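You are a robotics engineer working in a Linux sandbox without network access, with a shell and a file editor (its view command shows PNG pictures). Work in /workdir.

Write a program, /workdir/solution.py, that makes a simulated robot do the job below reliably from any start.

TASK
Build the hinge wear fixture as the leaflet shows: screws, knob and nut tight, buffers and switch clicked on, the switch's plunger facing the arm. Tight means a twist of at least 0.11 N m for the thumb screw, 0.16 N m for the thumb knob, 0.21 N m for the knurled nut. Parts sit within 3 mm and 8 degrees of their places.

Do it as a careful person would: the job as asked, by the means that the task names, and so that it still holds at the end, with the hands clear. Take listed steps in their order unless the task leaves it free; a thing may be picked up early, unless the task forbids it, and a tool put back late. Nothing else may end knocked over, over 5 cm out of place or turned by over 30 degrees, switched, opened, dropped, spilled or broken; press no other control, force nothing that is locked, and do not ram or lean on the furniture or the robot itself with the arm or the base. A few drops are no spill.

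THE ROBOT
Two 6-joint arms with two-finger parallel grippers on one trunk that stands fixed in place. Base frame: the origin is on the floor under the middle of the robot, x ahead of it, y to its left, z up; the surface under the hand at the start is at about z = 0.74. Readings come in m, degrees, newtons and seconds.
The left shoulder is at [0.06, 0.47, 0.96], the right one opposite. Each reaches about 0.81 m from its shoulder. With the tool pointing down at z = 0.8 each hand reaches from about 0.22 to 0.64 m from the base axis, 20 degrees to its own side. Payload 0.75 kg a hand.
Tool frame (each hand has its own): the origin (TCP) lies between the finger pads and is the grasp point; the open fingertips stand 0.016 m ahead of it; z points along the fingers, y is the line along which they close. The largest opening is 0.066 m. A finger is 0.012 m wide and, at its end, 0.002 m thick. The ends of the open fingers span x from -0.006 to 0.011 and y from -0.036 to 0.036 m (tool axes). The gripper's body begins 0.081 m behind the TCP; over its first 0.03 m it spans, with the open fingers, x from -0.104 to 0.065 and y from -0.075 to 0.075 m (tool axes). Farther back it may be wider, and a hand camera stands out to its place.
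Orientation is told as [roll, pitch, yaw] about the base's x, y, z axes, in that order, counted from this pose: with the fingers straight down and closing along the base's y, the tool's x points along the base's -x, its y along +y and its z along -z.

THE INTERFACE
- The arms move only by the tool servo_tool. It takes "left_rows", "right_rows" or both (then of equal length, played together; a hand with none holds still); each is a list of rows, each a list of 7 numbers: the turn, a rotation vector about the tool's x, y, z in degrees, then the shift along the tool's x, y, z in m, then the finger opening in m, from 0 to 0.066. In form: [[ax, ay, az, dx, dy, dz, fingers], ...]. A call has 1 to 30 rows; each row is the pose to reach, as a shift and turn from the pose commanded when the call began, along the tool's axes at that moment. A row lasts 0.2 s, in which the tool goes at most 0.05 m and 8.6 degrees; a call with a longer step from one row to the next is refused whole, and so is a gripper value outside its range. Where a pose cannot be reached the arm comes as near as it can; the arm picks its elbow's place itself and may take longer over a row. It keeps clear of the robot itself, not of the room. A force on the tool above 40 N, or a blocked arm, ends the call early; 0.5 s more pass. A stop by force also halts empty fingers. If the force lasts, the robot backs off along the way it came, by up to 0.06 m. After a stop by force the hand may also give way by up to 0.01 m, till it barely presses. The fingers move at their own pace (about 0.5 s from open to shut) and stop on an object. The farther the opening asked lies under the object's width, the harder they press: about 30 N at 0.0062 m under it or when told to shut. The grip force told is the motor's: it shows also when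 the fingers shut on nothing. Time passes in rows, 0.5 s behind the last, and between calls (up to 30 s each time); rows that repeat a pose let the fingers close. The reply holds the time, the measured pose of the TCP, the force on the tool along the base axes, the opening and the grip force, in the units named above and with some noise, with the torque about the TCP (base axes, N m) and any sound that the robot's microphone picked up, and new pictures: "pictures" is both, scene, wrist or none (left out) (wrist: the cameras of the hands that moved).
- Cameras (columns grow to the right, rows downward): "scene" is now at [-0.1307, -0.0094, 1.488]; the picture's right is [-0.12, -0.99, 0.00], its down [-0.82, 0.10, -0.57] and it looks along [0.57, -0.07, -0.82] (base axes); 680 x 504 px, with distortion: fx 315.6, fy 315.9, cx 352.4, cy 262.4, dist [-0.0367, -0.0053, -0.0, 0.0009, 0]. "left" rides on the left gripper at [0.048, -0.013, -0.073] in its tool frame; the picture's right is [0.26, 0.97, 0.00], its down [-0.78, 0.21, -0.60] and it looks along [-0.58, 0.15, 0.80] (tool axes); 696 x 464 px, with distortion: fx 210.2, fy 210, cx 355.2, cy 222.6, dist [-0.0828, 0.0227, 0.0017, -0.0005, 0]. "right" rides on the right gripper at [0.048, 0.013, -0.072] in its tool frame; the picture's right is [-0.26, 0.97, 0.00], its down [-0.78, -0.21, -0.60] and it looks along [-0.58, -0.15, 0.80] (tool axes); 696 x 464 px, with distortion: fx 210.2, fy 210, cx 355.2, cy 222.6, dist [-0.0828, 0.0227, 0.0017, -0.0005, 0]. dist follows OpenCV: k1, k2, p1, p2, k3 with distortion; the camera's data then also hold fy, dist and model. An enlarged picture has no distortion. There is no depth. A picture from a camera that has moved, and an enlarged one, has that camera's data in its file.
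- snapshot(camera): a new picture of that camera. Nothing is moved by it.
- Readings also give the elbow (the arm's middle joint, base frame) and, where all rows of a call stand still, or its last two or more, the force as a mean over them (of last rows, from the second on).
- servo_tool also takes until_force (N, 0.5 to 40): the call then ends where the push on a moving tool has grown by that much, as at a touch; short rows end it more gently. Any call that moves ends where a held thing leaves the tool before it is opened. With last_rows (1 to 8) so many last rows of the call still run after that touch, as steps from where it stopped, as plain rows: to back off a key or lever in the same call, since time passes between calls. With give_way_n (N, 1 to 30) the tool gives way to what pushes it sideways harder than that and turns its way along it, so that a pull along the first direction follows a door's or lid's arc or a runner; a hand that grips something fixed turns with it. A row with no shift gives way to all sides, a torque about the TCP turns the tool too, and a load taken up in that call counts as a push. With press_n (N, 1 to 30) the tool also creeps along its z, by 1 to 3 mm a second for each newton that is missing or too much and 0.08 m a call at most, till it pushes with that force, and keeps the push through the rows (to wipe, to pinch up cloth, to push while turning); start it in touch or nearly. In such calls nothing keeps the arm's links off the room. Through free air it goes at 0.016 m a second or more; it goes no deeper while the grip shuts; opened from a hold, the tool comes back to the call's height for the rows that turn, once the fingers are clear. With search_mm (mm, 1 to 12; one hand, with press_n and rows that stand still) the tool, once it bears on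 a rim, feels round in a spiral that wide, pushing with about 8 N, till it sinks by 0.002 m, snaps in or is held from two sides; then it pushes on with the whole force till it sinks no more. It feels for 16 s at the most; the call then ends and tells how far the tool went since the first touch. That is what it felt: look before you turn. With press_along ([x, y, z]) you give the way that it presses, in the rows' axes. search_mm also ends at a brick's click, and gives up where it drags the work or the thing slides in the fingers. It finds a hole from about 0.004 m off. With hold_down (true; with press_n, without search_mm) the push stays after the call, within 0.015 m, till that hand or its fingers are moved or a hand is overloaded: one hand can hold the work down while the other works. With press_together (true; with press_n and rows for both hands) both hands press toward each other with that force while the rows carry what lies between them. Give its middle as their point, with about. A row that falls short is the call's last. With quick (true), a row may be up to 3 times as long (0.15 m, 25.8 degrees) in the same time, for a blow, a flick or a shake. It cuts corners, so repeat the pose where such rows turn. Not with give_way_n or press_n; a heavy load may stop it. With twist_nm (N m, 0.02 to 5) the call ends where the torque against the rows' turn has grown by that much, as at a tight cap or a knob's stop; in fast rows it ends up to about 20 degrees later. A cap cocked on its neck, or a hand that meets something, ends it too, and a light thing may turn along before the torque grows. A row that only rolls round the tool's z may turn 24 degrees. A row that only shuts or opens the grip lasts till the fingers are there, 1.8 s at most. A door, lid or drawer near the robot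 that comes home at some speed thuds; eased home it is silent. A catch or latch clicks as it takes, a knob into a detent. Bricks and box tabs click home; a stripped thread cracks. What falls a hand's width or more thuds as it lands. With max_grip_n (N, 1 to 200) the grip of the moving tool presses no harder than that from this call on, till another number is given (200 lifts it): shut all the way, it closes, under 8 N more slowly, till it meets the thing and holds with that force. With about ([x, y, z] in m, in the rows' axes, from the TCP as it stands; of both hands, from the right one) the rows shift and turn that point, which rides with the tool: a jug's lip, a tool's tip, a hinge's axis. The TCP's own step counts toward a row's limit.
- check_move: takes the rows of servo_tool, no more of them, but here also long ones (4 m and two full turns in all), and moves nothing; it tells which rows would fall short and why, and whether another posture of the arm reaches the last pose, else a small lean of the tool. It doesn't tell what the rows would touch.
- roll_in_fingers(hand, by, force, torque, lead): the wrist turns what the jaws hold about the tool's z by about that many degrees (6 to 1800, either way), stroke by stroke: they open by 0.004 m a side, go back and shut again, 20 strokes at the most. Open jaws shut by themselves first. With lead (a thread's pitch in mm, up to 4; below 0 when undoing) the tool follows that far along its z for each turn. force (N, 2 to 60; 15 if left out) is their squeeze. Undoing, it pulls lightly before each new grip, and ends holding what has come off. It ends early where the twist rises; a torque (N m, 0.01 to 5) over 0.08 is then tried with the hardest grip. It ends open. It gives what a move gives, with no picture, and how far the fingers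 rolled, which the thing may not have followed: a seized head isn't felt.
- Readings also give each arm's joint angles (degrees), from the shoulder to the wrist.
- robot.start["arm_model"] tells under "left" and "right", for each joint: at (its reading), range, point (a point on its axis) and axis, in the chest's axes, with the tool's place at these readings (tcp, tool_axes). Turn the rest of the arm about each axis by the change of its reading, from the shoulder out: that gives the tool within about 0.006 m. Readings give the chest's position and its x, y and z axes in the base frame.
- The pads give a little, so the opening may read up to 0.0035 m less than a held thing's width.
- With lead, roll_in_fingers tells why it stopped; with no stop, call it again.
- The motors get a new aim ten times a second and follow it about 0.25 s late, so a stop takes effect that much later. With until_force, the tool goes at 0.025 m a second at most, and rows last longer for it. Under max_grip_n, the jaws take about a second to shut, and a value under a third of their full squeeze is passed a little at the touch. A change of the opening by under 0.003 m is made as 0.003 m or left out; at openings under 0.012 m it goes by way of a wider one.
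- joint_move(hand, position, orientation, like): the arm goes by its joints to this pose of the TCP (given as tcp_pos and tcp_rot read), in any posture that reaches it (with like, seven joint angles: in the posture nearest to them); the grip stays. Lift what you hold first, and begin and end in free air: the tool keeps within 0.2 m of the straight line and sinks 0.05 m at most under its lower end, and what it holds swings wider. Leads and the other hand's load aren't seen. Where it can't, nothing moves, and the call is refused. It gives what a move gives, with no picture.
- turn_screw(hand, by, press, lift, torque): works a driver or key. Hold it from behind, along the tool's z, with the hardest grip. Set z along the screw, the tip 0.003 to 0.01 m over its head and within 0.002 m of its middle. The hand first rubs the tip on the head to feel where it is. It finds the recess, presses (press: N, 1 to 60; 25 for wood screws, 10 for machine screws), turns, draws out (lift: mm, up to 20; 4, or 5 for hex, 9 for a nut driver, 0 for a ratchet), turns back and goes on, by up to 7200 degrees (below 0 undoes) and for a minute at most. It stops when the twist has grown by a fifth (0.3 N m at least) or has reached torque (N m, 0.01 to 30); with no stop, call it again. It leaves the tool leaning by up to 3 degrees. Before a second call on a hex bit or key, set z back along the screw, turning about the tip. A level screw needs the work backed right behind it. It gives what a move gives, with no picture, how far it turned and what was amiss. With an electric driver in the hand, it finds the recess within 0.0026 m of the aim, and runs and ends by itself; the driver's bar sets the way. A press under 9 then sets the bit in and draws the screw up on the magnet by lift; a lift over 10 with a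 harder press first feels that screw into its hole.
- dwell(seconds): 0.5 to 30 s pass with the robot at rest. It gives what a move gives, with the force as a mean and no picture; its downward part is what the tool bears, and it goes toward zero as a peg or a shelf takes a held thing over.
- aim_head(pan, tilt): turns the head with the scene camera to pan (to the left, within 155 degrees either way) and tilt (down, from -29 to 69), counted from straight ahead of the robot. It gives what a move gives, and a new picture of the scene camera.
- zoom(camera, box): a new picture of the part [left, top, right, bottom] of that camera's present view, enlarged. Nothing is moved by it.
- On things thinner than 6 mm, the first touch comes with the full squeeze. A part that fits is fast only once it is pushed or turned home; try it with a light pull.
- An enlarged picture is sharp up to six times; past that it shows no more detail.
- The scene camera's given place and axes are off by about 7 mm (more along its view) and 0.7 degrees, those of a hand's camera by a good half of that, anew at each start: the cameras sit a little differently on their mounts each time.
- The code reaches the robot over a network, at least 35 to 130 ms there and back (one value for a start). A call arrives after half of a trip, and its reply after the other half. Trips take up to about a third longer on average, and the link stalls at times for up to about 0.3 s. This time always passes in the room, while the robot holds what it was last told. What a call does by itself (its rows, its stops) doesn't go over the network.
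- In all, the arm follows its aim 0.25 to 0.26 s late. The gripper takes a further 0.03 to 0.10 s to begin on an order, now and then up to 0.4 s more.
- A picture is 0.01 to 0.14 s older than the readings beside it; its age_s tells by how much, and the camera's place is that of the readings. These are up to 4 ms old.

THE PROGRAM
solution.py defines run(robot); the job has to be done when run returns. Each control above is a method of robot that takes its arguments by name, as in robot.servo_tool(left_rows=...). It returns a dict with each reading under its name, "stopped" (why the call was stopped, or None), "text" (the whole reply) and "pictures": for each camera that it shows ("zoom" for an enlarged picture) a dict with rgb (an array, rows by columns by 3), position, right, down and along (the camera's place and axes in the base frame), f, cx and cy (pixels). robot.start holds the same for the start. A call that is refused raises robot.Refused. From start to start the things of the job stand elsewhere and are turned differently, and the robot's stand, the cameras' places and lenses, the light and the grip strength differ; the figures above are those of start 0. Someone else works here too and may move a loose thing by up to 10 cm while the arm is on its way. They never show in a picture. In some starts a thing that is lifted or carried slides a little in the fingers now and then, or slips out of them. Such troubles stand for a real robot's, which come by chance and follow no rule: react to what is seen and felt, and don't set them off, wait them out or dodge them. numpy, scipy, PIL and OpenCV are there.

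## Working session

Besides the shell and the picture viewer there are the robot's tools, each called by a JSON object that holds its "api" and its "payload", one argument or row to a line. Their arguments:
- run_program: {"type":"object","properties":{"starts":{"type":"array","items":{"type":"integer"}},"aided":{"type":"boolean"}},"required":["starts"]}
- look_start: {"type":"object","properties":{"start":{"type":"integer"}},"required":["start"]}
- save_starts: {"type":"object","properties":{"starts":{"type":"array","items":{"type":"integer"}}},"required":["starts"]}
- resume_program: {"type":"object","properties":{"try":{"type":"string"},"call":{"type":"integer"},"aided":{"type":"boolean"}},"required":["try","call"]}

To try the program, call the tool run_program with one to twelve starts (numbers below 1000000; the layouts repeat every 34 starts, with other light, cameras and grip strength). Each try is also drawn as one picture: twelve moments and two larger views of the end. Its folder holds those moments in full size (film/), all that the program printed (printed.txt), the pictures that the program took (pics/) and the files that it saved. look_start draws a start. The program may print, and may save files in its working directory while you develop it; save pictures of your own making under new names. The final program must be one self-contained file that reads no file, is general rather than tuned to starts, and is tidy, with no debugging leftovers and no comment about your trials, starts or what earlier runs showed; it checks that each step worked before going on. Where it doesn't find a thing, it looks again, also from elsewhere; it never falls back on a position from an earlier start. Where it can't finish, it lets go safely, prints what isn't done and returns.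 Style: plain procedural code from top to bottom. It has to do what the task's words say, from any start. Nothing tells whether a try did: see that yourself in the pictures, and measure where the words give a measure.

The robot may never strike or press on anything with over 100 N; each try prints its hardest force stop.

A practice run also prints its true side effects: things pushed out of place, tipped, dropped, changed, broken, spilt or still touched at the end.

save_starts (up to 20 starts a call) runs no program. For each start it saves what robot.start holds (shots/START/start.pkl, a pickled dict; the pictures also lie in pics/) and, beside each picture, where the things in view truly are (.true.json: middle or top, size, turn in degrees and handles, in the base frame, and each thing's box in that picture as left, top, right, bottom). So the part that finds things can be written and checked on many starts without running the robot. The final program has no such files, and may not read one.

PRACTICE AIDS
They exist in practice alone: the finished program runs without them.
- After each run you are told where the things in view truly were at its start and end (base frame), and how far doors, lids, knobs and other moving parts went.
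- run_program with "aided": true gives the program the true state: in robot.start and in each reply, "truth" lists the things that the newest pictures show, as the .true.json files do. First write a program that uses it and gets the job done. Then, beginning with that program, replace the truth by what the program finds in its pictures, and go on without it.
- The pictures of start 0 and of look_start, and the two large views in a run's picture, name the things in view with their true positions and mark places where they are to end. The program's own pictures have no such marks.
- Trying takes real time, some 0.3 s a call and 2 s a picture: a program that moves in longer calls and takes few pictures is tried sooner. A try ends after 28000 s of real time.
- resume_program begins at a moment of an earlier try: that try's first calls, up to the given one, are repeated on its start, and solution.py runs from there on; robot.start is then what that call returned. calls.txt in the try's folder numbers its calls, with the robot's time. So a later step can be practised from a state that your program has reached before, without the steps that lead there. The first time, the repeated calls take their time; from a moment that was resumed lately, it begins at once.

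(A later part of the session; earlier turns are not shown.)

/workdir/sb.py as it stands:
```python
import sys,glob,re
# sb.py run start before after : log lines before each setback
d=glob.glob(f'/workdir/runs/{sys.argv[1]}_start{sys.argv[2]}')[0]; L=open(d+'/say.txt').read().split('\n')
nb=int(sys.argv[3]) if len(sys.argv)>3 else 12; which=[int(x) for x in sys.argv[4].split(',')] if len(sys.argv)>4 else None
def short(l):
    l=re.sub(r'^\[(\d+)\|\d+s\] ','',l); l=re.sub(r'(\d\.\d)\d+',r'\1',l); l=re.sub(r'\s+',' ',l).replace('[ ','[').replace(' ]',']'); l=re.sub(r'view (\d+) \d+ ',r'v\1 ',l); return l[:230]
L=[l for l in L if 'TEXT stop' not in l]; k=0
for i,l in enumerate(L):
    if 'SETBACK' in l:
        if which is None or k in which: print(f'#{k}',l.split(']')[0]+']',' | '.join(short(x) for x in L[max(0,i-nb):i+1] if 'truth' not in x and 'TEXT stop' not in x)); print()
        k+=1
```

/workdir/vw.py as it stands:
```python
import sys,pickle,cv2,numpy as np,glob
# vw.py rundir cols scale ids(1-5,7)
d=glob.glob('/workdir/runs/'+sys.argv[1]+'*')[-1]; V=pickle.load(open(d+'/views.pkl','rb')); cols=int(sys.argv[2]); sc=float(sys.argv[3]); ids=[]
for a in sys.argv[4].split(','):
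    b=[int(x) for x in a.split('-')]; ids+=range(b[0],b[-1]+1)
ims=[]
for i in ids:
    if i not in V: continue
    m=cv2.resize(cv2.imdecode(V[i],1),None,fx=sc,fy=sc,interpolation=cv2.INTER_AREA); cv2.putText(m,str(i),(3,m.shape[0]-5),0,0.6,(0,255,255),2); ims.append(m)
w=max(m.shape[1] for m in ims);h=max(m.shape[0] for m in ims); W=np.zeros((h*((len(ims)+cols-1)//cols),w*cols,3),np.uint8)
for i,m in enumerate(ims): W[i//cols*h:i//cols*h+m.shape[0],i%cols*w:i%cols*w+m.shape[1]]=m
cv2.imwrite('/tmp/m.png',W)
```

{"api": "run_program", "payload": {
  "starts": [5,17,12,4,1,0,6,9],
  "aided": true
}}

```text
start 5: the program ran to its end; ended at 2266 s after 1287 calls; force stops 0; side effects: none; picture: runs/036_start5/film.png
truly, at the start (base frame, m): hinge fixture middle [0.505, 0.0, 0.775], turned -90.0 degrees; pin bracket middle [0.536, 0.248, 0.782], turned -73.0 degrees; thrust washer middle [0.376, 0.403, 0.758], turned -90.0 degrees; thrust bearing middle [0.688, 0.252, 0.747], turned -93.0 degrees; door arm middle [0.378, -0.006, 0.772], turned 100.0 degrees; flanged bush middle [0.516, 0.336, 0.749], turned 4.0 degrees; spacer sleeve middle [0.316, 0.2, 0.75], turned -91.0 degrees; top washer middle [0.377, 0.343, 0.758], turned -90.0 degrees; black load disc middle [0.36, -0.187, 0.746], turned 130.0 degrees; silver load disc middle [0.523, -0.507, 0.746], turned 37.0 degrees; gold load disc middle [0.633, -0.226, 0.746], turned 53.0 degrees; thumb screw middle [0.308, 0.023, 0.749], turned -134.0 degrees; thumb screw middle [0.63, 0.181, 0.749], turned 57.0 degrees; thumb knob middle [0.634, -0.066, 0.748], turned -73.0 degrees; knurled nut middle [0.622, -0.15, 0.748], turned 40.0 degrees; count switch middle [0.449, -0.359, 0.753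], turned 47.0 degrees
truly, at the end (base frame, m): hinge fixture middle [0.443, -0.003, 0.775], turned -92.0 degrees; pin bracket middle [0.447, 0.093, 0.822], turned -92.0 degrees; thrust washer middle [0.446, 0.071, 0.787], turned -136.0 degrees; thrust bearing middle [0.446, 0.071, 0.796], turned -65.0 degrees; door arm middle [0.443, -0.015, 0.836], turned -93.0 degrees; flanged bush middle [0.447, 0.071, 0.814], turned 155.0 degrees; spacer sleeve middle [0.446, 0.071, 0.833], turned -142.0 degrees; top washer middle [0.446, 0.071, 0.845], turned -8.0 degrees; black load disc middle [0.44, -0.09, 0.821], turned -109.0 degrees; silver load disc middle [0.439, -0.09, 0.833], turned 131.0 degrees; gold load disc middle [0.44, -0.09, 0.845], turned 71.0 degrees; thumb screw middle [0.428, 0.12, 0.787], turned 159.0 degrees; thumb screw middle [0.468, 0.119, 0.787], turned 30.0 degrees; thumb knob middle [0.446, 0.071, 0.856], turned -4.0 degrees; knurled nut middle [0.44, -0.09, 0.859], turned 27.0 degrees; count switch middle [0.489, -0.025, 0.8], turned -92.0 degrees
Setback: stopped in row 3 (left hand): the held thing left the tool; the commanded pose is now the measured one
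Setback: the fixture is not where it was
Setback: stopped in row 6 (right hand): the held thing left the tool; the commanded pose is now the measured one

start 17: the program ran to its end; ended at 1644 s after 859 calls; force stops 0; side effects: none; picture: runs/036_start17/film.png
truly, at the start (base frame, m): hinge fixture middle [0.505, 0.05, 0.775], turned -90.0 degrees; pin bracket middle [0.5, 0.322, 0.782], turned 110.0 degrees; thrust washer middle [0.333, 0.468, 0.758], turned -96.0 degrees; thrust bearing middle [0.361, 0.2, 0.747], turned 83.0 degrees; door arm middle [0.389, 0.015, 0.772], turned -89.0 degrees; flanged bush middle [0.648, 0.17, 0.749], turned 168.0 degrees; spacer sleeve middle [0.327, 0.253, 0.748], turned -12.0 degrees; top washer middle [0.326, 0.408, 0.758], turned -96.0 degrees; black load disc middle [0.518, -0.173, 0.746], turned 100.0 degrees; silver load disc middle [0.634, 0.05, 0.746], turned -133.0 degrees; gold load disc middle [0.344, -0.474, 0.746], turned 148.0 degrees; thumb screw middle [0.608, 0.124, 0.749], turned -177.0 degrees; thumb screw middle [0.621, 0.328, 0.749], turned -66.0 degrees; thumb knob middle [0.415, 0.437, 0.751], turned 68.0 degrees; knurled nut middle [0.49, -0.291, 0.748], turned -19.0 degrees; count switch middle [0.398, -0.144, 0.753], turned -96.0 degrees
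truly, at the end (base frame, m): hinge fixture middle [0.401, 0.039, 0.775], turned -91.0 degrees; pin bracket middle [0.403, 0.136, 0.822], turned -91.0 degrees; thrust washer middle [0.403, 0.114, 0.787], turned 158.0 degrees; thrust bearing middle [0.402, 0.114, 0.796], turned -159.0 degrees; door arm middle [0.4, 0.028, 0.836], turned -91.0 degrees; flanged bush middle [0.403, 0.113, 0.814], turned -129.0 degrees; spacer sleeve middle [0.327, 0.252, 0.748], turned -11.0 degrees; top washer middle [0.326, 0.408, 0.758], turned -96.0 degrees; black load disc middle [0.518, -0.173, 0.746], turned 100.0 degrees; silver load disc middle [0.634, 0.05, 0.746], turned -133.0 degrees; gold load disc middle [0.344, -0.474, 0.746], turned 148.0 degrees; thumb screw middle [0.383, 0.162, 0.787], turned 9.0 degrees; thumb screw middle [0.423, 0.162, 0.787], turned -83.0 degrees; thumb knob middle [0.415, 0.437, 0.751], turned 68.0 degrees; knurled nut middle [0.49, -0.291, 0.748], turned -19.0 degrees; count switch middle [0.403, -0.216, 0.753], turned 30.0 degrees
Setback: the first screw does not sit on its seat
Setback: the fixture is not where it was
Setback: the fixture is not where it was
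Setback: the fixture is not where it was
Setback: the fixture is not where it was
Not done: sleeve, top washer, knob, black disc, silver disc, gold disc, nut, switch, first buffer, second buffer

start 12: the program ran to its end; ended at 1591 s after 856 calls; force stops 0; side effects: none; picture: runs/036_start12/film.png
truly, at the start (base frame, m): hinge fixture middle [0.575, 0.071, 0.775], turned 80.0 degrees; pin bracket middle [0.535, 0.302, 0.782], turned -88.0 degrees; thrust washer middle [0.37, 0.445, 0.758], turned -90.0 degrees; thrust bearing middle [0.309, 0.373, 0.747], turned 150.0 degrees; door arm middle [0.394, 0.018, 0.772], turned -110.0 degrees; flanged bush middle [0.641, 0.336, 0.749], turned 107.0 degrees; spacer sleeve middle [0.477, 0.374, 0.75], turned 72.0 degrees; top washer middle [0.37, 0.385, 0.758], turned -90.0 degrees; black load disc middle [0.435, -0.187, 0.746], turned 119.0 degrees; silver load disc middle [0.539, -0.171, 0.746], turned 119.0 degrees; gold load disc middle [0.641, -0.147, 0.746], turned -60.0 degrees; thumb screw middle [0.467, 0.298, 0.749], turned -116.0 degrees; thumb screw middle [0.415, 0.487, 0.749], turned -29.0 degrees; thumb knob middle [0.483, 0.505, 0.748], turned -11.0 degrees; knurled nut middle [0.597, -0.401, 0.748], turned 156.0 degrees; count switch middle [0.563, -0.46, 0.753], turned 175.0 degrees
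truly, at the end (base frame, m): hinge fixture middle [0.402, 0.066, 0.775], turned 95.0 degrees; pin bracket middle [0.411, -0.03, 0.822], turned 95.0 degrees; thrust washer middle [0.37, 0.445, 0.758], turned -90.0 degrees; thrust bearing middle [0.309, 0.373, 0.747], turned 150.0 degrees; door arm middle [0.356, -0.217, 0.772], turned -90.0 degrees; flanged bush middle [0.641, 0.336, 0.749], turned 107.0 degrees; spacer sleeve middle [0.477, 0.374, 0.75], turned 72.0 degrees; top washer middle [0.37, 0.385, 0.758], turned -90.0 degrees; black load disc middle [0.435, -0.187, 0.746], turned 119.0 degrees; silver load disc middle [0.539, -0.171, 0.746], turned 119.0 degrees; gold load disc middle [0.641, -0.147, 0.746], turned -60.0 degrees; thumb screw middle [0.468, 0.298, 0.749], turned 153.0 degrees; thumb screw middle [0.393, -0.058, 0.787], turned 171.0 degrees; thumb knob middle [0.483, 0.505, 0.748], turned -11.0 degrees; knurled nut middle [0.597, -0.401, 0.748], turned 156.0 degrees; count switch middle [0.563, -0.46, 0.753], turned 175.0 degrees
Setback: the first screw does not go on
Setback: the first screw does not sit on its seat
Setback: the first screw does not go on
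Setback: the first screw does not go on
Not done: first screw, second screw, thrust washer, bearing, door arm, bush, sleeve, top washer, knob, black disc, silver disc, gold disc, nut, switch, first buffer, second buffer

start 4: the program ran to its end; ended at 1845 s after 949 calls; force stops 0; side effects: none; picture: runs/036_start4/film.png
truly, at the start (base frame, m): hinge fixture middle [0.56, 0.063, 0.775], turned 90.0 degrees; pin bracket middle [0.712, 0.268, 0.782], turned -105.0 degrees; thrust washer middle [0.417, 0.484, 0.758], turned -89.0 degrees; thrust bearing middle [0.605, 0.53, 0.747], turned 20.0 degrees; door arm middle [0.426, 0.127, 0.772], turned -80.0 degrees; flanged bush middle [0.607, 0.286, 0.749], turned -48.0 degrees; spacer sleeve middle [0.452, 0.567, 0.75], turned -79.0 degrees; top washer middle [0.418, 0.424, 0.758], turned -89.0 degrees; black load disc middle [0.536, -0.441, 0.746], turned -170.0 degrees; silver load disc middle [0.403, -0.198, 0.746], turned 45.0 degrees; gold load disc middle [0.441, -0.12, 0.746], turned -108.0 degrees; thumb screw middle [0.561, 0.478, 0.749], turned 131.0 degrees; thumb screw middle [0.334, 0.383, 0.749], turned 59.0 degrees; thumb knob middle [0.546, 0.343, 0.748], turned -47.0 degrees; knurled nut middle [0.404, -0.047, 0.748], turned 88.0 degrees; count switch middle [0.341, 0.031, 0.753], turned -43.0 degrees
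truly, at the end (base frame, m): hinge fixture middle [0.405, 0.065, 0.775], turned 93.0 degrees; pin bracket middle [0.41, -0.032, 0.822], turned 92.0 degrees; thrust washer middle [0.409, -0.01, 0.787], turned 151.0 degrees; thrust bearing middle [0.409, -0.011, 0.796], turned -21.0 degrees; door arm middle [0.407, 0.074, 0.836], turned 94.0 degrees; flanged bush middle [0.409, -0.01, 0.824], turned -64.0 degrees; spacer sleeve middle [0.452, 0.567, 0.75], turned -79.0 degrees; top washer middle [0.422, 0.424, 0.758], turned -91.0 degrees; black load disc middle [0.536, -0.441, 0.746], turned -170.0 degrees; silver load disc middle [0.403, -0.198, 0.746], turned 45.0 degrees; gold load disc middle [0.542, 0.269, 0.746], turned -153.0 degrees; thumb screw middle [0.391, -0.059, 0.787], turned -170.0 degrees; thumb screw middle [0.431, -0.057, 0.787], turned -172.0 degrees; thumb knob middle [0.546, 0.343, 0.748], turned -47.0 degrees; knurled nut middle [0.376, -0.126, 0.748], turned 118.0 degrees; count switch middle [0.526, 0.551, 0.753], turned -1.0 degrees
Setback: the bracket does not sit on its seat
Setback: the bush does not sit on its seat
Setback: the bush does not sit on its seat
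Setback: the bush does not sit on its seat
Setback: the bush does not sit on its seat
Not done: bush, sleeve, top washer, knob, black disc, silver disc, gold disc, nut, switch, first buffer, second buffer

start 1: the program ran to its end; ended at 1670 s after 887 calls; force stops 0; side effects: none; picture: runs/036_start1/film.png
truly, at the start (base frame, m): hinge fixture middle [0.626, 0.077, 0.775], turned -87.0 degrees; pin bracket middle [0.642, 0.309, 0.782], turned 110.0 degrees; thrust washer middle [0.424, 0.499, 0.758], turned -93.0 degrees; thrust bearing middle [0.345, 0.247, 0.747], turned 54.0 degrees; door arm middle [0.42, 0.1, 0.772], turned -92.0 degrees; flanged bush middle [0.617, 0.584, 0.749], turned 109.0 degrees; spacer sleeve middle [0.474, 0.155, 0.75], turned -1.0 degrees; top washer middle [0.421, 0.44, 0.758], turned -93.0 degrees; black load disc middle [0.51, -0.352, 0.746], turned -85.0 degrees; silver load disc middle [0.368, -0.113, 0.746], turned -173.0 degrees; gold load disc middle [0.685, -0.301, 0.746], turned 178.0 degrees; thumb screw middle [0.377, 0.405, 0.749], turned 13.0 degrees; thumb screw middle [0.545, 0.505, 0.749], turned -32.0 degrees; thumb knob middle [0.504, 0.091, 0.748], turned -40.0 degrees; knurled nut middle [0.485, 0.034, 0.748], turned -106.0 degrees; count switch middle [0.571, -0.156, 0.753], turned -128.0 degrees
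truly, at the end (base frame, m): hinge fixture middle [0.404, 0.044, 0.775], turned -92.0 degrees; pin bracket middle [0.407, 0.141, 0.822], turned -92.0 degrees; thrust washer middle [0.406, 0.119, 0.787], turned -54.0 degrees; thrust bearing middle [0.405, 0.119, 0.796], turned 147.0 degrees; door arm middle [0.403, 0.034, 0.836], turned -92.0 degrees; flanged bush middle [0.406, 0.118, 0.822], turned -166.0 degrees; spacer sleeve middle [0.485, 0.256, 0.75], turned -16.0 degrees; top washer middle [0.421, 0.439, 0.758], turned -93.0 degrees; black load disc middle [0.51, -0.352, 0.746], turned -85.0 degrees; silver load disc middle [0.4, -0.163, 0.746], turned 22.0 degrees; gold load disc middle [0.685, -0.301, 0.746], turned 178.0 degrees; thumb screw middle [0.428, 0.166, 0.787], turned 18.0 degrees; thumb screw middle [0.388, 0.168, 0.787], turned -8.0 degrees; thumb knob middle [0.545, 0.275, 0.748], turned -54.0 degrees; knurled nut middle [0.502, -0.165, 0.748], turned -151.0 degrees; count switch middle [0.562, -0.204, 0.753], turned 0.0 degrees
Setback: the bush does not sit on its seat
Setback: the bush does not sit on its seat
Setback: the bush does not sit on its seat
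Setback: the bush does not sit on its seat
Not done: bush, sleeve, top washer, knob, black disc, silver disc, gold disc, nut, switch, first buffer, second buffer

start 0: the program ran to its end; ended at 2173 s after 1158 calls; force stops 0; side effects: none; picture: runs/036_start0/film.png
truly, at the start (base frame, m): hinge fixture middle [0.505, 0.0, 0.775], turned -90.0 degrees; pin bracket middle [0.723, 0.274, 0.782], turned 116.0 degrees; thrust washer middle [0.37, 0.395, 0.758], turned -90.0 degrees; thrust bearing middle [0.426, 0.203, 0.755], turned -131.0 degrees; door arm middle [0.347, 0.059, 0.772], turned -68.0 degrees; flanged bush middle [0.31, 0.323, 0.749], turned -44.0 degrees; spacer sleeve middle [0.36, 0.469, 0.75], turned 175.0 degrees; top washer middle [0.37, 0.335, 0.758], turned -90.0 degrees; black load disc middle [0.499, -0.228, 0.746], turned -46.0 degrees; silver load disc middle [0.471, -0.461, 0.746], turned -124.0 degrees; gold load disc middle [0.32, -0.371, 0.746], turned 136.0 degrees; thumb screw middle [0.498, 0.379, 0.749], turned 20.0 degrees; thumb screw middle [0.301, 0.249, 0.749], turned -125.0 degrees; thumb knob middle [0.316, 0.196, 0.748], turned 75.0 degrees; knurled nut middle [0.319, -0.123, 0.748], turned -90.0 degrees; count switch middle [0.444, -0.362, 0.753], turned 4.0 degrees
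truly, at the end (base frame, m): hinge fixture middle [0.437, -0.001, 0.775], turned -93.0 degrees; pin bracket middle [0.441, 0.097, 0.822], turned -93.0 degrees; thrust washer middle [0.44, 0.075, 0.787], turned 169.0 degrees; thrust bearing middle [0.44, 0.075, 0.796], turned 32.0 degrees; door arm middle [0.436, -0.01, 0.836], turned -94.0 degrees; flanged bush middle [0.441, 0.075, 0.814], turned -26.0 degrees; spacer sleeve middle [0.44, 0.075, 0.833], turned -159.0 degrees; top washer middle [0.441, 0.075, 0.845], turned -138.0 degrees; black load disc middle [0.432, -0.085, 0.821], turned -95.0 degrees; silver load disc middle [0.432, -0.085, 0.833], turned -38.0 degrees; gold load disc middle [0.432, -0.085, 0.845], turned 118.0 degrees; thumb screw middle [0.463, 0.121, 0.787], turned 64.0 degrees; thumb screw middle [0.423, 0.123, 0.787], turned -146.0 degrees; thumb knob middle [0.44, 0.075, 0.856], turned -26.0 degrees; knurled nut middle [0.432, -0.085, 0.859], turned 171.0 degrees; count switch middle [0.483, -0.023, 0.8], turned -93.0 degrees
Setback: the door arm is not where it was

start 6: the program ran to its end; ended at 1426 s after 773 calls; force stops 0; side effects: none; picture: runs/036_start6/film.png
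truly, at the start (base frame, m): hinge fixture middle [0.555, 0.0, 0.775], turned -90.0 degrees; pin bracket middle [0.69, 0.23, 0.782], turned -76.0 degrees; thrust washer middle [0.413, 0.404, 0.758], turned -94.0 degrees; thrust bearing middle [0.542, 0.222, 0.747], turned 148.0 degrees; door arm middle [0.376, -0.07, 0.772], turned -99.0 degrees; flanged bush middle [0.621, 0.286, 0.749], turned 62.0 degrees; spacer sleeve middle [0.345, 0.337, 0.75], turned 96.0 degrees; top washer middle [0.409, 0.345, 0.758], turned -94.0 degrees; black load disc middle [0.592, -0.294, 0.746], turned -113.0 degrees; silver load disc middle [0.564, -0.45, 0.746], turned 142.0 degrees; gold load disc middle [0.466, -0.313, 0.746], turned 60.0 degrees; thumb screw middle [0.567, 0.325, 0.749], turned -100.0 degrees; thumb screw middle [0.335, 0.161, 0.749], turned 50.0 degrees; thumb knob middle [0.445, -0.095, 0.748], turned -89.0 degrees; knurled nut middle [0.631, -0.214, 0.748], turned 128.0 degrees; count switch middle [0.479, -0.451, 0.753], turned 111.0 degrees
truly, at the end (base frame, m): hinge fixture middle [0.441, -0.004, 0.775], turned -92.0 degrees; pin bracket middle [0.445, 0.093, 0.822], turned -92.0 degrees; thrust washer middle [0.444, 0.07, 0.787], turned -138.0 degrees; thrust bearing middle [0.444, 0.071, 0.796], turned 71.0 degrees; door arm middle [0.44, -0.016, 0.836], turned -92.0 degrees; flanged bush middle [0.444, 0.07, 0.821], turned 14.0 degrees; spacer sleeve middle [0.345, 0.337, 0.75], turned 96.0 degrees; top washer middle [0.414, 0.345, 0.758], turned -90.0 degrees; black load disc middle [0.592, -0.294, 0.746], turned -113.0 degrees; silver load disc middle [0.564, -0.45, 0.746], turned 142.0 degrees; gold load disc middle [0.466, -0.313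, 0.746], turned 60.0 degrees; thumb screw middle [0.426, 0.12, 0.787], turned -170.0 degrees; thumb screw middle [0.466, 0.118, 0.787], turned 42.0 degrees; thumb knob middle [0.615, 0.466, 0.748], turned -148.0 degrees; knurled nut middle [0.631, -0.214, 0.748], turned 128.0 degrees; count switch middle [0.479, -0.451, 0.753], turned 111.0 degrees
Setback: the bush does not sit on its seat
Setback: the bush does not sit on its seat
Setback: the bush does not sit on its seat
Setback: the bush does not sit on its seat
Not done: bush, sleeve, top washer, knob, black disc, silver disc, gold disc, nut, switch, first buffer, second buffer

start 9: the program ran to its end; ended at 1396 s after 722 calls; force stops 0; side effects: none; picture: runs/036_start9/film.png
truly, at the start (base frame, m): hinge fixture middle [0.505, -0.05, 0.775], turned -90.0 degrees; pin bracket middle [0.658, 0.202, 0.782], turned 139.0 degrees; thrust washer middle [0.382, 0.328, 0.758], turned -91.0 degrees; thrust bearing middle [0.534, 0.351, 0.747], turned 119.0 degrees; door arm middle [0.368, -0.079, 0.772], turned -76.0 degrees; flanged bush middle [0.491, 0.28, 0.749], turned 8.0 degrees; spacer sleeve middle [0.333, 0.098, 0.75], turned 157.0 degrees; top washer middle [0.381, 0.268, 0.758], turned -91.0 degrees; black load disc middle [0.447, -0.303, 0.746], turned -27.0 degrees; silver load disc middle [0.614, -0.282, 0.746], turned 156.0 degrees; gold load disc middle [0.438, -0.44, 0.746], turned -129.0 degrees; thumb screw middle [0.32, 0.29, 0.749], turned 174.0 degrees; thumb screw middle [0.319, 0.417, 0.749], turned -147.0 degrees; thumb knob middle [0.536, 0.191, 0.748], turned -93.0 degrees; knurled nut middle [0.345, -0.239, 0.748], turned -173.0 degrees; count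 switch middle [0.586, -0.397, 0.753], turned 106.0 degrees
truly, at the end (base frame, m): hinge fixture middle [0.415, -0.049, 0.775], turned -92.0 degrees; pin bracket middle [0.419, 0.047, 0.822], turned -92.0 degrees; thrust washer middle [0.419, 0.025, 0.787], turned -39.0 degrees; door arm middle [0.416, -0.06, 0.836], turned -93.0 degrees; flanged bush middle [0.491, 0.28, 0.749], turned 8.0 degrees; spacer sleeve middle [0.498, 0.144, 0.75], turned 173.0 degrees; top washer middle [0.381, 0.268, 0.758], turned -91.0 degrees; black load disc middle [0.447, -0.303, 0.746], turned -27.0 degrees; silver load disc middle [0.614, -0.282, 0.746], turned 156.0 degrees; gold load disc middle [0.438, -0.44, 0.746], turned -129.0 degrees; thumb screw middle [0.4, 0.074, 0.787], turned -176.0 degrees; thumb screw middle [0.44, 0.073, 0.787], turned 7.0 degrees; thumb knob middle [0.536, 0.191, 0.748], turned -93.0 degrees; knurled nut middle [0.345, -0.239, 0.748], turned -173.0 degrees; count switch middle [0.586, -0.397, 0.753], turned 106.0 degrees; stop buffer middle [0.501, -0.586, 0.751], turned 26.0 degrees
Setback: the door arm is not where it was
Setback: the bracket does not sit on its seat
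Setback: there is no way to take the bush to its place
Setback: there is no way to take the bush to its place
Setback: there is no way to take the bush to its place
Setback: there is no way to take the bush to its place
Not done: bush, sleeve, top washer, knob, black disc, silver disc, gold disc, nut, switch, first buffer, second buffer
```

```bash
cd /workdir; for s in 6 1 4; do echo == $s; awk '/checkpoint fetched bush/{f=1} f' runs/036_start$s/say.txt | grep -v "settle\|TEXT\|seat fixture\|\] fixture\|truth" | cut -c1-150 | awk '/SETBACK/{n++} n<1' | tail -32; done
```

```text
== 6
[603|1511s] checkpoint fetched bush 603
[603|1511s] lookout 10 14 from vertical 30.0 cost 1.6
[606|1518s]   slipped? 0.59 0.58
[606|1518s] view 103 606 hold bush 0.59/243
[606|1518s] hold gap 21.7 turn [-0.4  -2.1   0.29] shift [ 0.92 -0.2  -0.92]
[608|1520s] view 105 608 seat bracket 0.80/206
[608|1520s] base [ 0.37 -0.08 -0.15] strain 0.6
[613|1529s]   down 56 [ 0.15 -0.03 56.06] [0.7, -1.6, 4.3]
[614|1531s]   down 48 [-0.37  0.17 48.99] [1.8, -1.8, 3.7]
[615|1533s]   down 40 [ 0.13 -0.34 41.17] [-1.6, 2.0, 3.1]
[616|1536s]   down 32 [-0.47 -0.24 32.55] [1.2, -1.2, 3.6]
[617|1540s]   down 24 [-0.46  0.03 25.14] [2.4, -1.5, 3.4]
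[618|1543s]   down 16 [-0.08  0.34 15.44] [2.2, -0.8, 2.9]
[619|1545s]   down 8 [0.3  0.15 9.9 ] [0.6, 0.4, 7.0]
[620|1549s]   down 0 [ 1.23 -0.6   9.88] [-6.9, 7.2, 13.9]
[622|1562s]   down 4.9 [ 0.77 -0.29 10.09] [-4.7, 4.9, 8.0]
[624|1571s]   down 5.1 [-0.09 -0.24 10.12] [-6.6, 7.5, 8.1]
[626|1582s]   down 5.1 [-0.03  0.18 10.05] [1.3, -1.6, 9.4]
[627|1586s] checkpoint on bush 627
[632|1592s] view 107 632 check bush 0.98/171
[632|1592s] check bush [-1.84  1.84  0.02 -0.28 -0.39 10.29]
[632|1592s] checkpoint put bush 632
[652|1643s] view 109 652 check bush 0.99/135
[652|1643s] check bush [-0.4   0.42  0.   -0.18 -0.72  7.52]
[657|1652s] view 111 657 check bush 0.95/205
[657|1652s] check bush [-0.13 -0.13  0.02  0.51 -0.34  7.82]
[661|1657s] view 113 661 check bush 0.96/190
[661|1657s] check bush [-0.32 -0.46 -0.02  0.74 -0.36  7.98]
== 1
[727|1820s] checkpoint fetched bush 727
[727|1820s] lookout 0 40 from vertical 20.0 cost 1.6
[730|1827s]   slipped? 0.81 0.81
[730|1827s] view 118 730 hold bush 0.81/182
[730|1827s] hold gap 21.3 turn [-0.01 -0.81 -0.03] shift [-0.19  0.08  0.29]
[732|1829s] view 120 732 seat bracket 0.97/231
[732|1829s] base [-0.3  -0.25  0.21] strain 0.6
[735|1833s]   down 56 [ 0.38 -0.29 56.86] [1.7, -2.1, 3.8]
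[736|1835s]   down 48 [-0.03 -0.29 48.22] [1.6, -2.1, 4.4]
[737|1838s]   down 40 [ 0.23 -0.37 42.64] [2.6, -2.0, 12.5]
[738|1843s]   down 32 [ 0.8  -0.62 42.22] [-0.4, 0.9, 18.9]
[740|1851s]   down 37.2 [ 0.87 -0.52 42.34] [0.3, 0.6, 10.7]
[742|1859s]   down 37.3 [-0.21  0.49 38.36] [1.6, -1.6, 3.1]
[743|1863s]   down 29.3 [-0.01  0.77 30.4 ] [2.0, -2.8, 4.6]
[744|1866s]   down 21.3 [-0.18  0.85 22.52] [2.2, -2.3, 3.2]
[745|1869s]   down 13.3 [-0.34  0.46 14.39] [2.5, -1.5, 4.6]
[746|1873s]   down 5.3 [-0.    0.52  9.55] [1.8, -1.3, 10.4]
[748|1883s]   down 4.6 [0.15 0.68 9.19] [-4.7, 4.5, 9.5]
[749|1887s] checkpoint on bush 749
[754|1895s] view 122 754 check bush 0.98/168
[754|1895s] check bush [-1.11  1.84  0.   -0.44 -0.   10.03]
[754|1895s] checkpoint put bush 754
[769|1942s] view 124 769 check bush 0.88/148
[769|1942s] check bush [ 0.08 -0.13  0.05 -0.32 -0.6   7.38]
[773|1948s] view 126 773 check bush 0.98/194
[773|1948s] check bush [ 0.07 -0.13  0.08  0.11 -0.53  7.51]
[777|1955s] view 128 777 check bush 0.94/201
[777|1955s] check bush [ 0.55 -0.28 -0.03  0.17 -0.42  7.93]
== 4
[755|1861s] checkpoint fetched bush 755
[755|1861s] lookout 10 14 from vertical 26.0 cost 1.6
[758|1867s]   slipped? 0.63 0.63
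[758|1867s] view 125 758 hold bush 0.63/287
[758|1867s] hold gap 22.8 turn [-0.06  0.09  0.07] shift [-0.01  0.01 -0.04]
[760|1869s] view 127 760 seat bracket 0.87/119
[760|1869s] base [0.11 0.4  0.22] strain 0.6
[771|1883s]   down 56 [-0.04 -0.12 55.02] [2.7, -3.0, 3.6]
[772|1885s]   down 48 [ 0.73 -0.81 49.98] [-0.6, 0.3, 4.4]
[773|1889s]   down 40 [ 0.59 -0.88 42.32] [0.7, -1.2, 4.2]
[774|1892s]   down 32 [ 0.6  -0.57 34.31] [1.5, -2.5, 3.3]
[775|1895s]   down 24 [ 0.62 -0.44 26.9 ] [0.1, 0.4, 4.2]
[776|1900s]   down 16 [ 0.55 -0.57 18.88] [1.7, -1.9, 4.4]
[777|1904s]   down 8 [ 0.12 -0.38  9.33] [2.6, -4.1, 3.5]
[778|1907s]   down 0 [ 0.7  -0.79  9.1 ] [-3.5, 4.9, 11.9]
[780|1920s]   down 4.1 [ 1.02 -0.61  8.89] [-1.1, 0.5, 9.4]
[782|1929s]   down 3.9 [ 0.79 -0.52  9.15] [2.7, -4.5, 9.8]
[784|1939s]   down 4.2 [ 1.17 -0.49  8.94] [5.4, -7.5, 10.6]
[785|1944s] checkpoint on bush 785
[790|1953s] view 129 790 check bush 0.99/170
[790|1953s] check bush [ 2.28 -0.07  0.01 -0.43  0.08  9.45]
[790|1953s] checkpoint put bush 790
[809|2010s] view 131 809 check bush 0.85/157
[809|2010s] check bush [ 2.77  0.72 -0.03 -1.36  0.22  9.55]
[814|2019s] view 133 814 check bush 0.90/211
[814|2019s] check bush [ 2.18 -0.56 -0.01 -0.75  0.22  9.87]
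[820|2032s] view 135 820 check bush 1.00/249
[820|2032s] check bush [ 0.39 -0.39 -0.02 -0.95 -0.26  9.68]
```

```bash
cd /workdir; for r in 036_start5 036_start0 036_start17 034_start2 034_start13 034_start18 034_start4; do echo == $r; awk '/checkpoint fetched bush/{f=1} /mounted bush|SETBACK/{if(f)exit} f' runs/$r/say.txt | grep "down\|check bush \[\|press" | cut -c1-90 | tail -7; done; python vw.py 036_start4 3 0.6 127,129,131,133,135,137
```

```text
== 036_start5
[707|1861s]   down 28.6 [ 0.1   0.39 27.94] [2.5, -2.1, 2.7]
[708|1863s]   down 20.6 [-0.25  0.66 20.4 ] [2.1, -2.3, 2.9]
[709|1866s]   down 12.6 [-0.34  0.97 13.18] [4.2, -4.6, 3.7]
[710|1870s]   down 4.6 [-0.45  0.62  8.89] [-2.0, 1.2, 8.3]
[712|1878s]   down 3.9 [-0.58  0.73  3.05] [-3.3, 3.5, 2.1]
[713|1881s]   down -4 [ 0.02  0.27 -0.75] [6.2, -6.2, 12.6]
[719|1890s] check bush [ 0.37  0.25  0.    0.25  0.4  -0.48]
== 036_start0
[617|1765s]   down 8 [-0.42  0.55  7.57] [2.8, -1.9, 5.6]
[618|1769s]   down 0 [ 0.7  -0.63  7.32] [1.2, -0.3, 14.6]
[620|1783s]   down 2.3 [0.34 0.22 7.34] [-1.8, 2.6, 9.7]
[622|1792s]   down 2.3 [ 0.62 -0.42  7.5 ] [-7.9, 8.8, 9.3]
[624|1803s]   down 2.5 [0.64 0.3  7.57] [-7.4, 7.1, 8.0]
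[630|1815s] check bush [ 0.36  2.17  0.02 -0.22  0.73  8.25]
[646|1869s] check bush [ 0.12  0.17  0.01 -0.59  1.   -2.42]
== 036_start17
[705|1922s]   down 37.3 [-0.6   1.05 38.9 ] [1.9, -2.1, 3.6]
[706|1926s]   down 29.3 [-0.19  0.42 30.34] [0.3, 1.0, 3.1]
[707|1929s]   down 21.3 [-0.17  0.79 22.65] [1.7, -1.6, 4.1]
[708|1933s]   down 13.3 [-0.44  0.78 14.81] [0.8, -1.3, 3.2]
[709|1936s]   down 5.3 [0.15 1.04 9.5 ] [3.0, -6.0, 10.0]
[715|1945s] check bush [-1.69  2.33 -0.02 -0.45  0.04  9.78]
[731|1996s] check bush [ 0.19  0.51 -0.    0.04 -0.03 -0.74]
== 034_start2
[780|1500s]   down 6.2 [-0.2   0.07 10.99] [0.4, -2.8, 9.0]
[782|1508s]   down 6.0 [ 0.58 -1.01 11.21] [-9.2, 10.5, 9.9]
[784|1517s]   down 6.2 [-0.35  0.04 11.41] [-4.0, 5.3, 5.7]
[786|1523s]   down 6.4 [-0.53  0.26 11.1 ] [-1.3, 2.5, 8.4]
[788|1533s]   down 6.1 [ 0.57 -0.99 11.03] [-11.2, 15.0, 7.7]
[794|1541s] check bush [ 0.43  4.65  0.   -0.78  0.33 10.27]
[807|1585s] check bush [0.   0.45 0.02 0.35 0.3  0.29]
== 034_start13
[816|1821s]   down 4.3 [0.47 0.43 9.42] [-6.1, 8.4, 7.7]
[818|1829s]   down 4.4 [ 0.45 -0.21  9.47] [-1.2, 0.6, 8.5]
[820|1839s]   down 4.5 [0.2  0.4  9.17] [-2.1, 3.6, 8.5]
[822|1847s]   down 4.2 [0.2  0.69 9.41] [-6.1, 8.1, 7.3]
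[824|1856s]   down 4.4 [ 0.67 -0.3   9.14] [5.4, -5.1, 12.6]
[830|1865s] check bush [-1.4  -1.57  0.05  0.06  0.2   9.63]
[844|1913s] check bush [ 0.12  0.29 -0.01 -0.48  0.6  -0.59]
== 034_start18
[618|1247s]   down 3.9 [ 0.19 -0.5   9.15] [2.9, -3.4, 13.3]
[620|1256s]   down 4.1 [-0.28 -0.41  8.98] [-3.5, 2.0, 9.3]
[622|1267s]   down 4.0 [-0.45 -0.68  8.82] [-0.2, -1.2, 10.3]
[624|1277s]   down 3.8 [-0.21 -0.29  9.25] [-0.2, 0.1, 10.2]
[626|1288s]   down 4.3 [ 0.19 -0.75  8.9 ] [1.2, -2.3, 12.5]
[632|1298s] check bush [ 0.05  2.19  0.03 -0.23 -0.09  9.23]
[646|1345s] check bush [ 0.11  0.23  0.02  0.05 -0.22 -0.9 ]
== 034_start4
[884|1818s]   down -0.6 [0.02 0.39 4.41] [-1.1, 1.4, 7.1]
[886|1829s]   down -0.6 [-0.42  0.14  4.68] [-4.0, 7.2, 5.6]
[888|1838s]   down -0.3 [ 0.74 -0.01  4.04] [-1.3, 0.4, 8.9]
[894|1849s] check bush [-0.16  0.46 -0.01  0.44  0.05  5.09]
[907|1886s] check bush [ 0.08  0.39 -0.04 -0.05  0.34  4.58]
[912|1894s] check bush [-0.04  0.3  -0.1   0.36  0.19  4.69]
[916|1898s] check bush [-0.28  0.36 -0.04  0.41  0.26  4.73]
```

View /tmp/m.png

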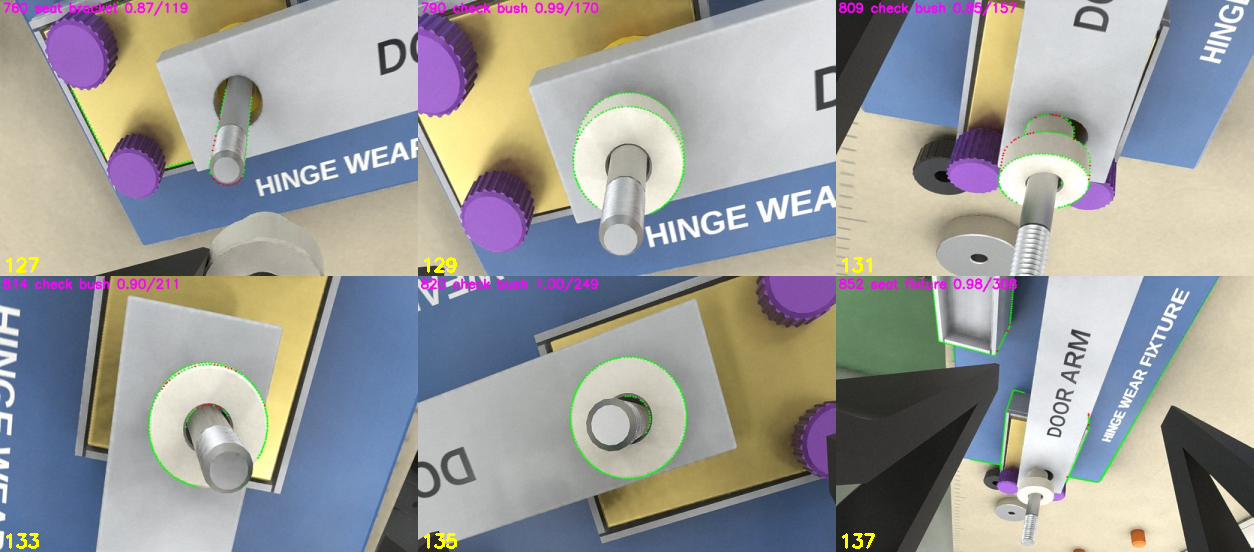

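```bash
cd /workdir; python sb.py 036 17 7 0,1,2 | cut -c1-190; echo; python sb.py 036 9 4 0,1,2 | cut -c1-220; echo;  python sb.py 036 12 12 0,1,2 | cut -c1-170
```

```text
#0 [253|859s] fixture [-0.1 0.0 0.3] [-0.3 -0.0 0.0] | v59 check first screw 0.6/164 | check first screw [0.1 -0.0 0.1 1.4 -2.6 2.7] | v60 seat fixture 0.9/299 | fixture [0.2 -0.1 -0.5] [-0.

#1 [747|2032s] hold gap 15.9 turn [0. -0.2 0.1] shift [0.3 0.0 -0.4] | checkpoint fetched sleeve 741 | lookout 0 40 from vertical 120.0 cost 124.5 |  slipped? 0.7 0.7 | v129 hold sleeve 0.7/

#2 [781|2119s] hold gap 15.9 turn [0.0 -0.4 0.3] shift [0.2 0.1 -0.5] | checkpoint fetched sleeve 776 | lookout 0 40 from vertical 120.0 cost 124.6 |  slipped? 0.7 0.7 | v135 hold sleeve 0.7


#0 [72|345s] checkpoint prepared 70 | goal [0. 0. -90. 410. -50. 0.] 0.0 now [0. -0. -90.3 505.3 -54. -0.] 199.7 | route door arm left [600. 445. 0.] tilt 30.0 30.0 grip [90. 0. 8.] costs [1.0 0.5 8.6] | v24 spot door ar

#1 [218|881s] v50 seat fixture 0.9/498 | fixture [-0.1 -0.1 0.1] [0.1 0.0 0.0] | v51 check bracket 0.9/509 | check bracket [0.3 1.6 0.8 -3.3 -0.4 1.5] | SETBACK the bracket does not sit on its seat

#2 [691|1869s] check door arm [0.2 0.0 -0.3 0.3 1.3 1.8] | checkpoint put door arm 691 | checkpoint mounted door arm 691 | SETBACK there is no way to take the bush to its place


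#0 [297|967s] settle [0.9 -1.5 2.5] | settle [-0.0 1.3 -0.8] | settle [0.2 -0.3 -0.3] |  down 7 [2.1 -2.2 14.2] [-4.8, 15.5, 9.1] |  down 9.3 [0.0 0.7 14.2] [-5.0, 14.9, 

#1 [534|1514s] v76 seat fixture 0.9/332 | fixture [-0.0 -0.5 0.2] [0.1 -0.1 -0.6] | v77 check first screw 0.3/190 | check first screw [0.1 -0.2 -0.1 -0.0 0.2 6.6] | v78 s

#2 [687|1839s] settle [0.7 -2.0 13.0] | settle [0.9 -1.7 12.9] | settle [0.2 -0.4 13.1] |  down 7 [2.5 -2.5 28.0] [-6.9, 14.5, 18.2] |  down 23.1 [-1.6 3.8 27.9] [-1.8, 2
```

```bash
cd /workdir; awk '/mounted bush/{f=1} f' runs/036_start17/say.txt | grep -v "settle\|TEXT\|truth" | cut -c1-200 | head -16; echo; awk '/checkpoint pulled/{f=1} f' runs/036_start12/say.txt | grep -v "TEXT\|truth" | cut -c1-190 | grep "route\|lookout\|SETB\|hold gap\|base \|fixture \[\|goal" | head -44
```

```text
[731|1996s] checkpoint mounted bush 731
[731|1997s] route sleeve left final tilt 30.0 60.0 grip [ 0.  0. 10.] costs [1.41 3.66 0.  ]
[734|2004s] view 126 734 spot sleeve 0.86/301
[734|2005s] spot [ 0.74 -0.16 -0.93] [ 0.51 -0.13  2.21] at [328.13 248.2    8.07] 91.0
[736|2007s] view 127 736 spot sleeve 0.85/264
[736|2007s] spot [ 0.29 -0.07  0.19] [ 0.07 -0.01 -0.04] at [328.42 248.13   8.25] 91.0
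[741|2012s]   slipped? 0.79 0.8
[741|2012s] view 128 741 hold sleeve 0.79/216
[741|2012s] hold gap 15.9 turn [ 0.   -0.25  0.14] shift [ 0.34  0.08 -0.46]
[741|2012s] checkpoint fetched sleeve 741
[741|2013s] lookout 0 40 from vertical 120.0 cost 124.5
[746|2031s]   slipped? 0.75 0.75
[746|2031s] view 129 746 hold sleeve 0.75/216
[746|2031s] hold gap 15.9 turn [-0.02  0.18 -0.29] shift [-0.11  0.1   0.32]
[747|2032s] view 130 747 seat fixture 0.00/0
[747|2032s] SETBACK the fixture is not where it was

[149|665s] goal [  0.   0.  90. 400.  60.   0.] 0.13115942646268006 now [  0.    -0.    95.1  407.25  65.06  -0.  ] 1.1969192813679985
[149|666s] route bracket left final tilt 10.0 10.0 grip [ 0.  0. 55.] costs [0.06 0.06 0.  ]
[158|697s] hold gap 7.2 turn [-0.14  1.01 -0.27] shift [-0.87 -0.05 -0.98]
[158|697s] lookout 30 14 from vertical 19.0 cost 3.6
[162|707s] hold gap 7.2 turn [-0.3  -1.66  0.15] shift [ 1.68 -0.33 -0.44]
[163|709s] fixture [-0.06 -2.3  -0.19] [ 0.25 -0.08  0.09]
[164|710s] base [-0.03 -0.11  0.38] strain 0.4
[172|722s] fixture [ 0.31 -1.96 -0.19] [-0.14 -0.06 -0.13]
[173|725s] route first screw left final tilt 30.0 60.0 grip [ 0.  0. 22.] costs [9.5  3.44 0.  ]
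[183|745s] hold gap 17.6 turn [ 0.06 -0.3  -0.36] shift [-0.27 -0.05 -0.08]
[183|745s] lookout 0 14 from vertical 68.0 cost 8.3
[187|759s] hold gap 17.6 turn [-0.01 -0.12  0.21] shift [-0.04 -0.1   0.01]
[188|760s] fixture [-0.78  4.89 -0.55] [0.1  0.3  0.31]
[189|761s] base [0.87 0.07 1.47] strain 1.8
[211|810s] lookout 0 14 from vertical 67.0 cost 8.1
[213|813s] hold gap 17.6 turn [-0.01  0.32  0.09] shift [-0.07  0.03 -0.11]
[214|814s] fixture [0.09 0.19 0.12] [-0.05  0.1  -0.02]
[215|815s] base [0.78 0.05 1.44] strain 1.6
[241|868s] lookout 0 14 from vertical 68.0 cost 8.2
[243|871s] hold gap 17.6 turn [0.   0.13 0.03] shift [-0.06  0.    0.02]
[244|872s] fixture [-0.13 -0.12 -0.29] [ 0.02  0.08 -0.05]
[245|873s] base [0.59 0.2  1.44] strain 1.5
[269|918s] lookout 0 14 from vertical 68.0 cost 8.3
[271|920s] hold gap 17.6 turn [ 0.01  0.38 -0.12] shift [-0.07  0.06 -0.17]
[272|921s] fixture [0.16 0.01 0.35] [-0.02 -0.03  0.05]
[273|922s] base [ 0.43 -0.09  1.6 ] strain 1.5
[297|967s] SETBACK the first screw does not go on
[317|1027s] goal [  0.   0.  90. 400.  60.   0.] 0.13115942646268006 now [ -0.     0.    95.09 407.23  65.07  -0.  ] 1.1954166837487574
[317|1028s] route first screw left final tilt 30.0 60.0 grip [ 0.  0. 22.] costs [9.54 3.92 0.  ]
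[329|1062s] hold gap 17.6 turn [ 0.04 -0.02 -0.36] shift [-0.13 -0.04 -0.19]
[329|1063s] lookout 0 14 from vertical 68.0 cost 8.3
[333|1075s] hold gap 17.6 turn [-0.06 -0.28  0.2 ] shift [-0.   -0.02 -0.14]
[334|1077s] fixture [-0.4   0.58 -0.51] [0.13 0.18 0.26]
[335|1078s] base [0.87 0.03 1.54] strain 1.8
[357|1121s] lookout 0 14 from vertical 68.0 cost 8.2
[359|1123s] hold gap 17.6 turn [-0.03  0.18  0.1 ] shift [-0.07 -0.02  0.01]
[360|1125s] fixture [-0.34 -0.11 -0.2 ] [ 0.07  0.1  -0.02]
[361|1126s] base [0.62 0.17 1.47] strain 1.5
[383|1164s] lookout 0 14 from vertical 68.0 cost 8.2
[385|1166s] hold gap 17.6 turn [-0.    0.19 -0.12] shift [-0.01 -0.   -0.01]
[386|1167s] fixture [0.35 0.11 0.16] [-0.07  0.05 -0.  ]
[387|1168s] base [0.54 0.08 1.55] strain 1.5
[409|1207s] lookout 0 14 from vertical 68.0 cost 8.3
[411|1210s] hold gap 17.6 turn [-0.01  0.42  0.09] shift [-0.08 -0.01  0.12]
```

```bash
cd /workdir; grep -n "view.*bush\|table;\|route" runs/036_start9/say.txt | cut -c1-200 | tail -16; grep "view.*first screw\|view.*seat bracket" runs/036_start12/say.txt | cut -c1-70 | head -20
```

```text
31:[85|455s] view 25 table; missing [] weak [('second buffer', np.float64(1.19)), ('bush', np.float64(0.98))] odd [('second buffer', 90, 11)]
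33:[85|457s] route door arm right [ 577.5  -486.39    0.  ] tilt 10.0 10.0 grip [90.  0.  8.] costs [ 0.8   0.1  12.18]
44:[102|508s] route sleeve left [500. 140.   0.] tilt 0.0 0.0 grip [ 0.  0. 10.] costs [0.14 0.   6.71]
55:[130|644s] view 34 table; missing [] weak [('second buffer', np.float64(1.2)), ('bush', np.float64(0.96))] odd [('second buffer', 90, 11), ('bush', 90, 12)]
92:[172|774s] view 39 table; missing [] weak [('bush', np.float64(0.96))] odd [('bush', 90, 12)]
96:[172|774s] route bracket left final tilt 30.0 30.0 grip [ 0.  0. 55.] costs [2.16 1.56 0.  ]
136:[231|934s] view 52 table; missing [] weak [('bush', np.float64(0.99))] odd [('bush', 90, 12)]
138:[231|935s] route bracket left final tilt 10.0 10.0 grip [ 0.  0. 55.] costs [0.33 0.14 0.  ]
168:[260|993s] route first screw left final tilt 40.0 50.0 grip [ 0.  0. 22.] costs [1.  1.6 0. ]
284:[433|1384s] route second screw left final tilt 30.0 60.0 grip [ 0.  0. 22.] costs [0.56 3.16 0.  ]
387:[575|1683s] route thrust washer left final tilt 0.0 0.0 grip [0. 0. 3.] costs [0.25 1.02 0.  ]
426:[614|1749s] route bearing left final tilt 10.0 10.0 grip [0.  0.  9.5] costs [0.06 0.31 0.  ]
466:[655|1810s] route door arm right final tilt 0.0 0.0 grip [90.  0.  8.] costs [0.   0.02 0.  ]
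504:[704|1904s] view 107 table; missing [] weak [('bush', np.float64(0.96))] odd [('bush', 90, 12)]
508:[713|1947s] view 108 table; missing [] weak [('bush', np.float64(0.95))] odd [('bush', 90, 12)]
512:[722|1988s] view 109 table; missing [] weak [('bush', np.float64(0.99))] odd [('bush', 90, 12)]
[176|735s] view 42 176 spot first screw 0.86/134
[178|737s] view 43 178 spot first screw 0.81/185
[183|745s] view 44 183 hold first screw 0.78/162
[187|759s] view 45 187 hold first screw 0.84/162
[189|761s] view 47 189 seat bracket 0.45/390
[213|813s] view 48 213 hold first screw 0.85/164
[215|815s] view 50 215 seat bracket 0.47/396
[243|871s] view 51 243 hold first screw 0.83/163
[245|873s] view 53 245 seat bracket 0.48/397
[271|920s] view 54 271 hold first screw 0.82/161
[273|922s] view 56 273 seat bracket 0.47/391
[320|1051s] view 58 320 spot first screw 0.88/136
[322|1053s] view 59 322 spot first screw 0.82/184
[329|1062s] view 60 329 hold first screw 0.77/158
[333|1075s] view 61 333 hold first screw 0.80/158
[335|1078s] view 63 335 seat bracket 0.49/394
[359|1123s] view 64 359 hold first screw 0.80/158
[361|1126s] view 66 361 seat bracket 0.48/404
[385|1166s] view 67 385 hold first screw 0.83/157
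[387|1168s] view 69 387 seat bracket 0.47/402
```

```bash
cd /workdir; python vw.py 036_start12 3 0.6 42,44,46,47,77,79; cp /tmp/m.png /tmp/m1.png; python vw.py 036_start9 1 0.8 107; awk -F'[[|]' '$2>=189 && $2<=211' runs/036_start12/say.txt | cut -c1-100 | head -24
```

```text
[189|761s] view 47 189 seat bracket 0.45/390
[189|761s] base [0.87 0.07 1.47] strain 1.8
[191|765s] settle [-0.24 -0.29  2.63]
[193|769s] settle [-0.47  0.22  0.33]
[194|770s]   down 7 [ 1.81 -2.76 14.46] [-4.8, 15.2, 8.5]
[196|775s]   down 9.5 [ 0.26 -1.34 14.4 ] [-4.2, 15.0, 6.1]
[198|780s]   down 9.4 [ 0.02 -0.51 14.44] [-2.1, 8.6, 5.0]
[200|784s]   down 9.4 [-0.    1.11 14.28] [-2.8, 9.3, 6.7]
[202|790s]   down 9.3 [-0.5   0.72 14.3 ] [-2.3, 5.4, 5.9]
[204|795s]   down 9.3 [ 0.46 -2.18 14.54] [-4.1, 10.3, 6.6]
[206|799s]   down 9.5 [-0.27  0.96 14.4 ] [-4.2, 15.3, 6.4]
[208|804s]   down 9.4 [-0.34 -0.85 14.32] [-3.3, 10.6, 6.2]
[210|808s]   down 9.3 [ 1.44  0.13 14.18] [-5.3, 14.7, 7.1]
[211|810s] lookout 0 14 from vertical 67.0 cost 8.1
```

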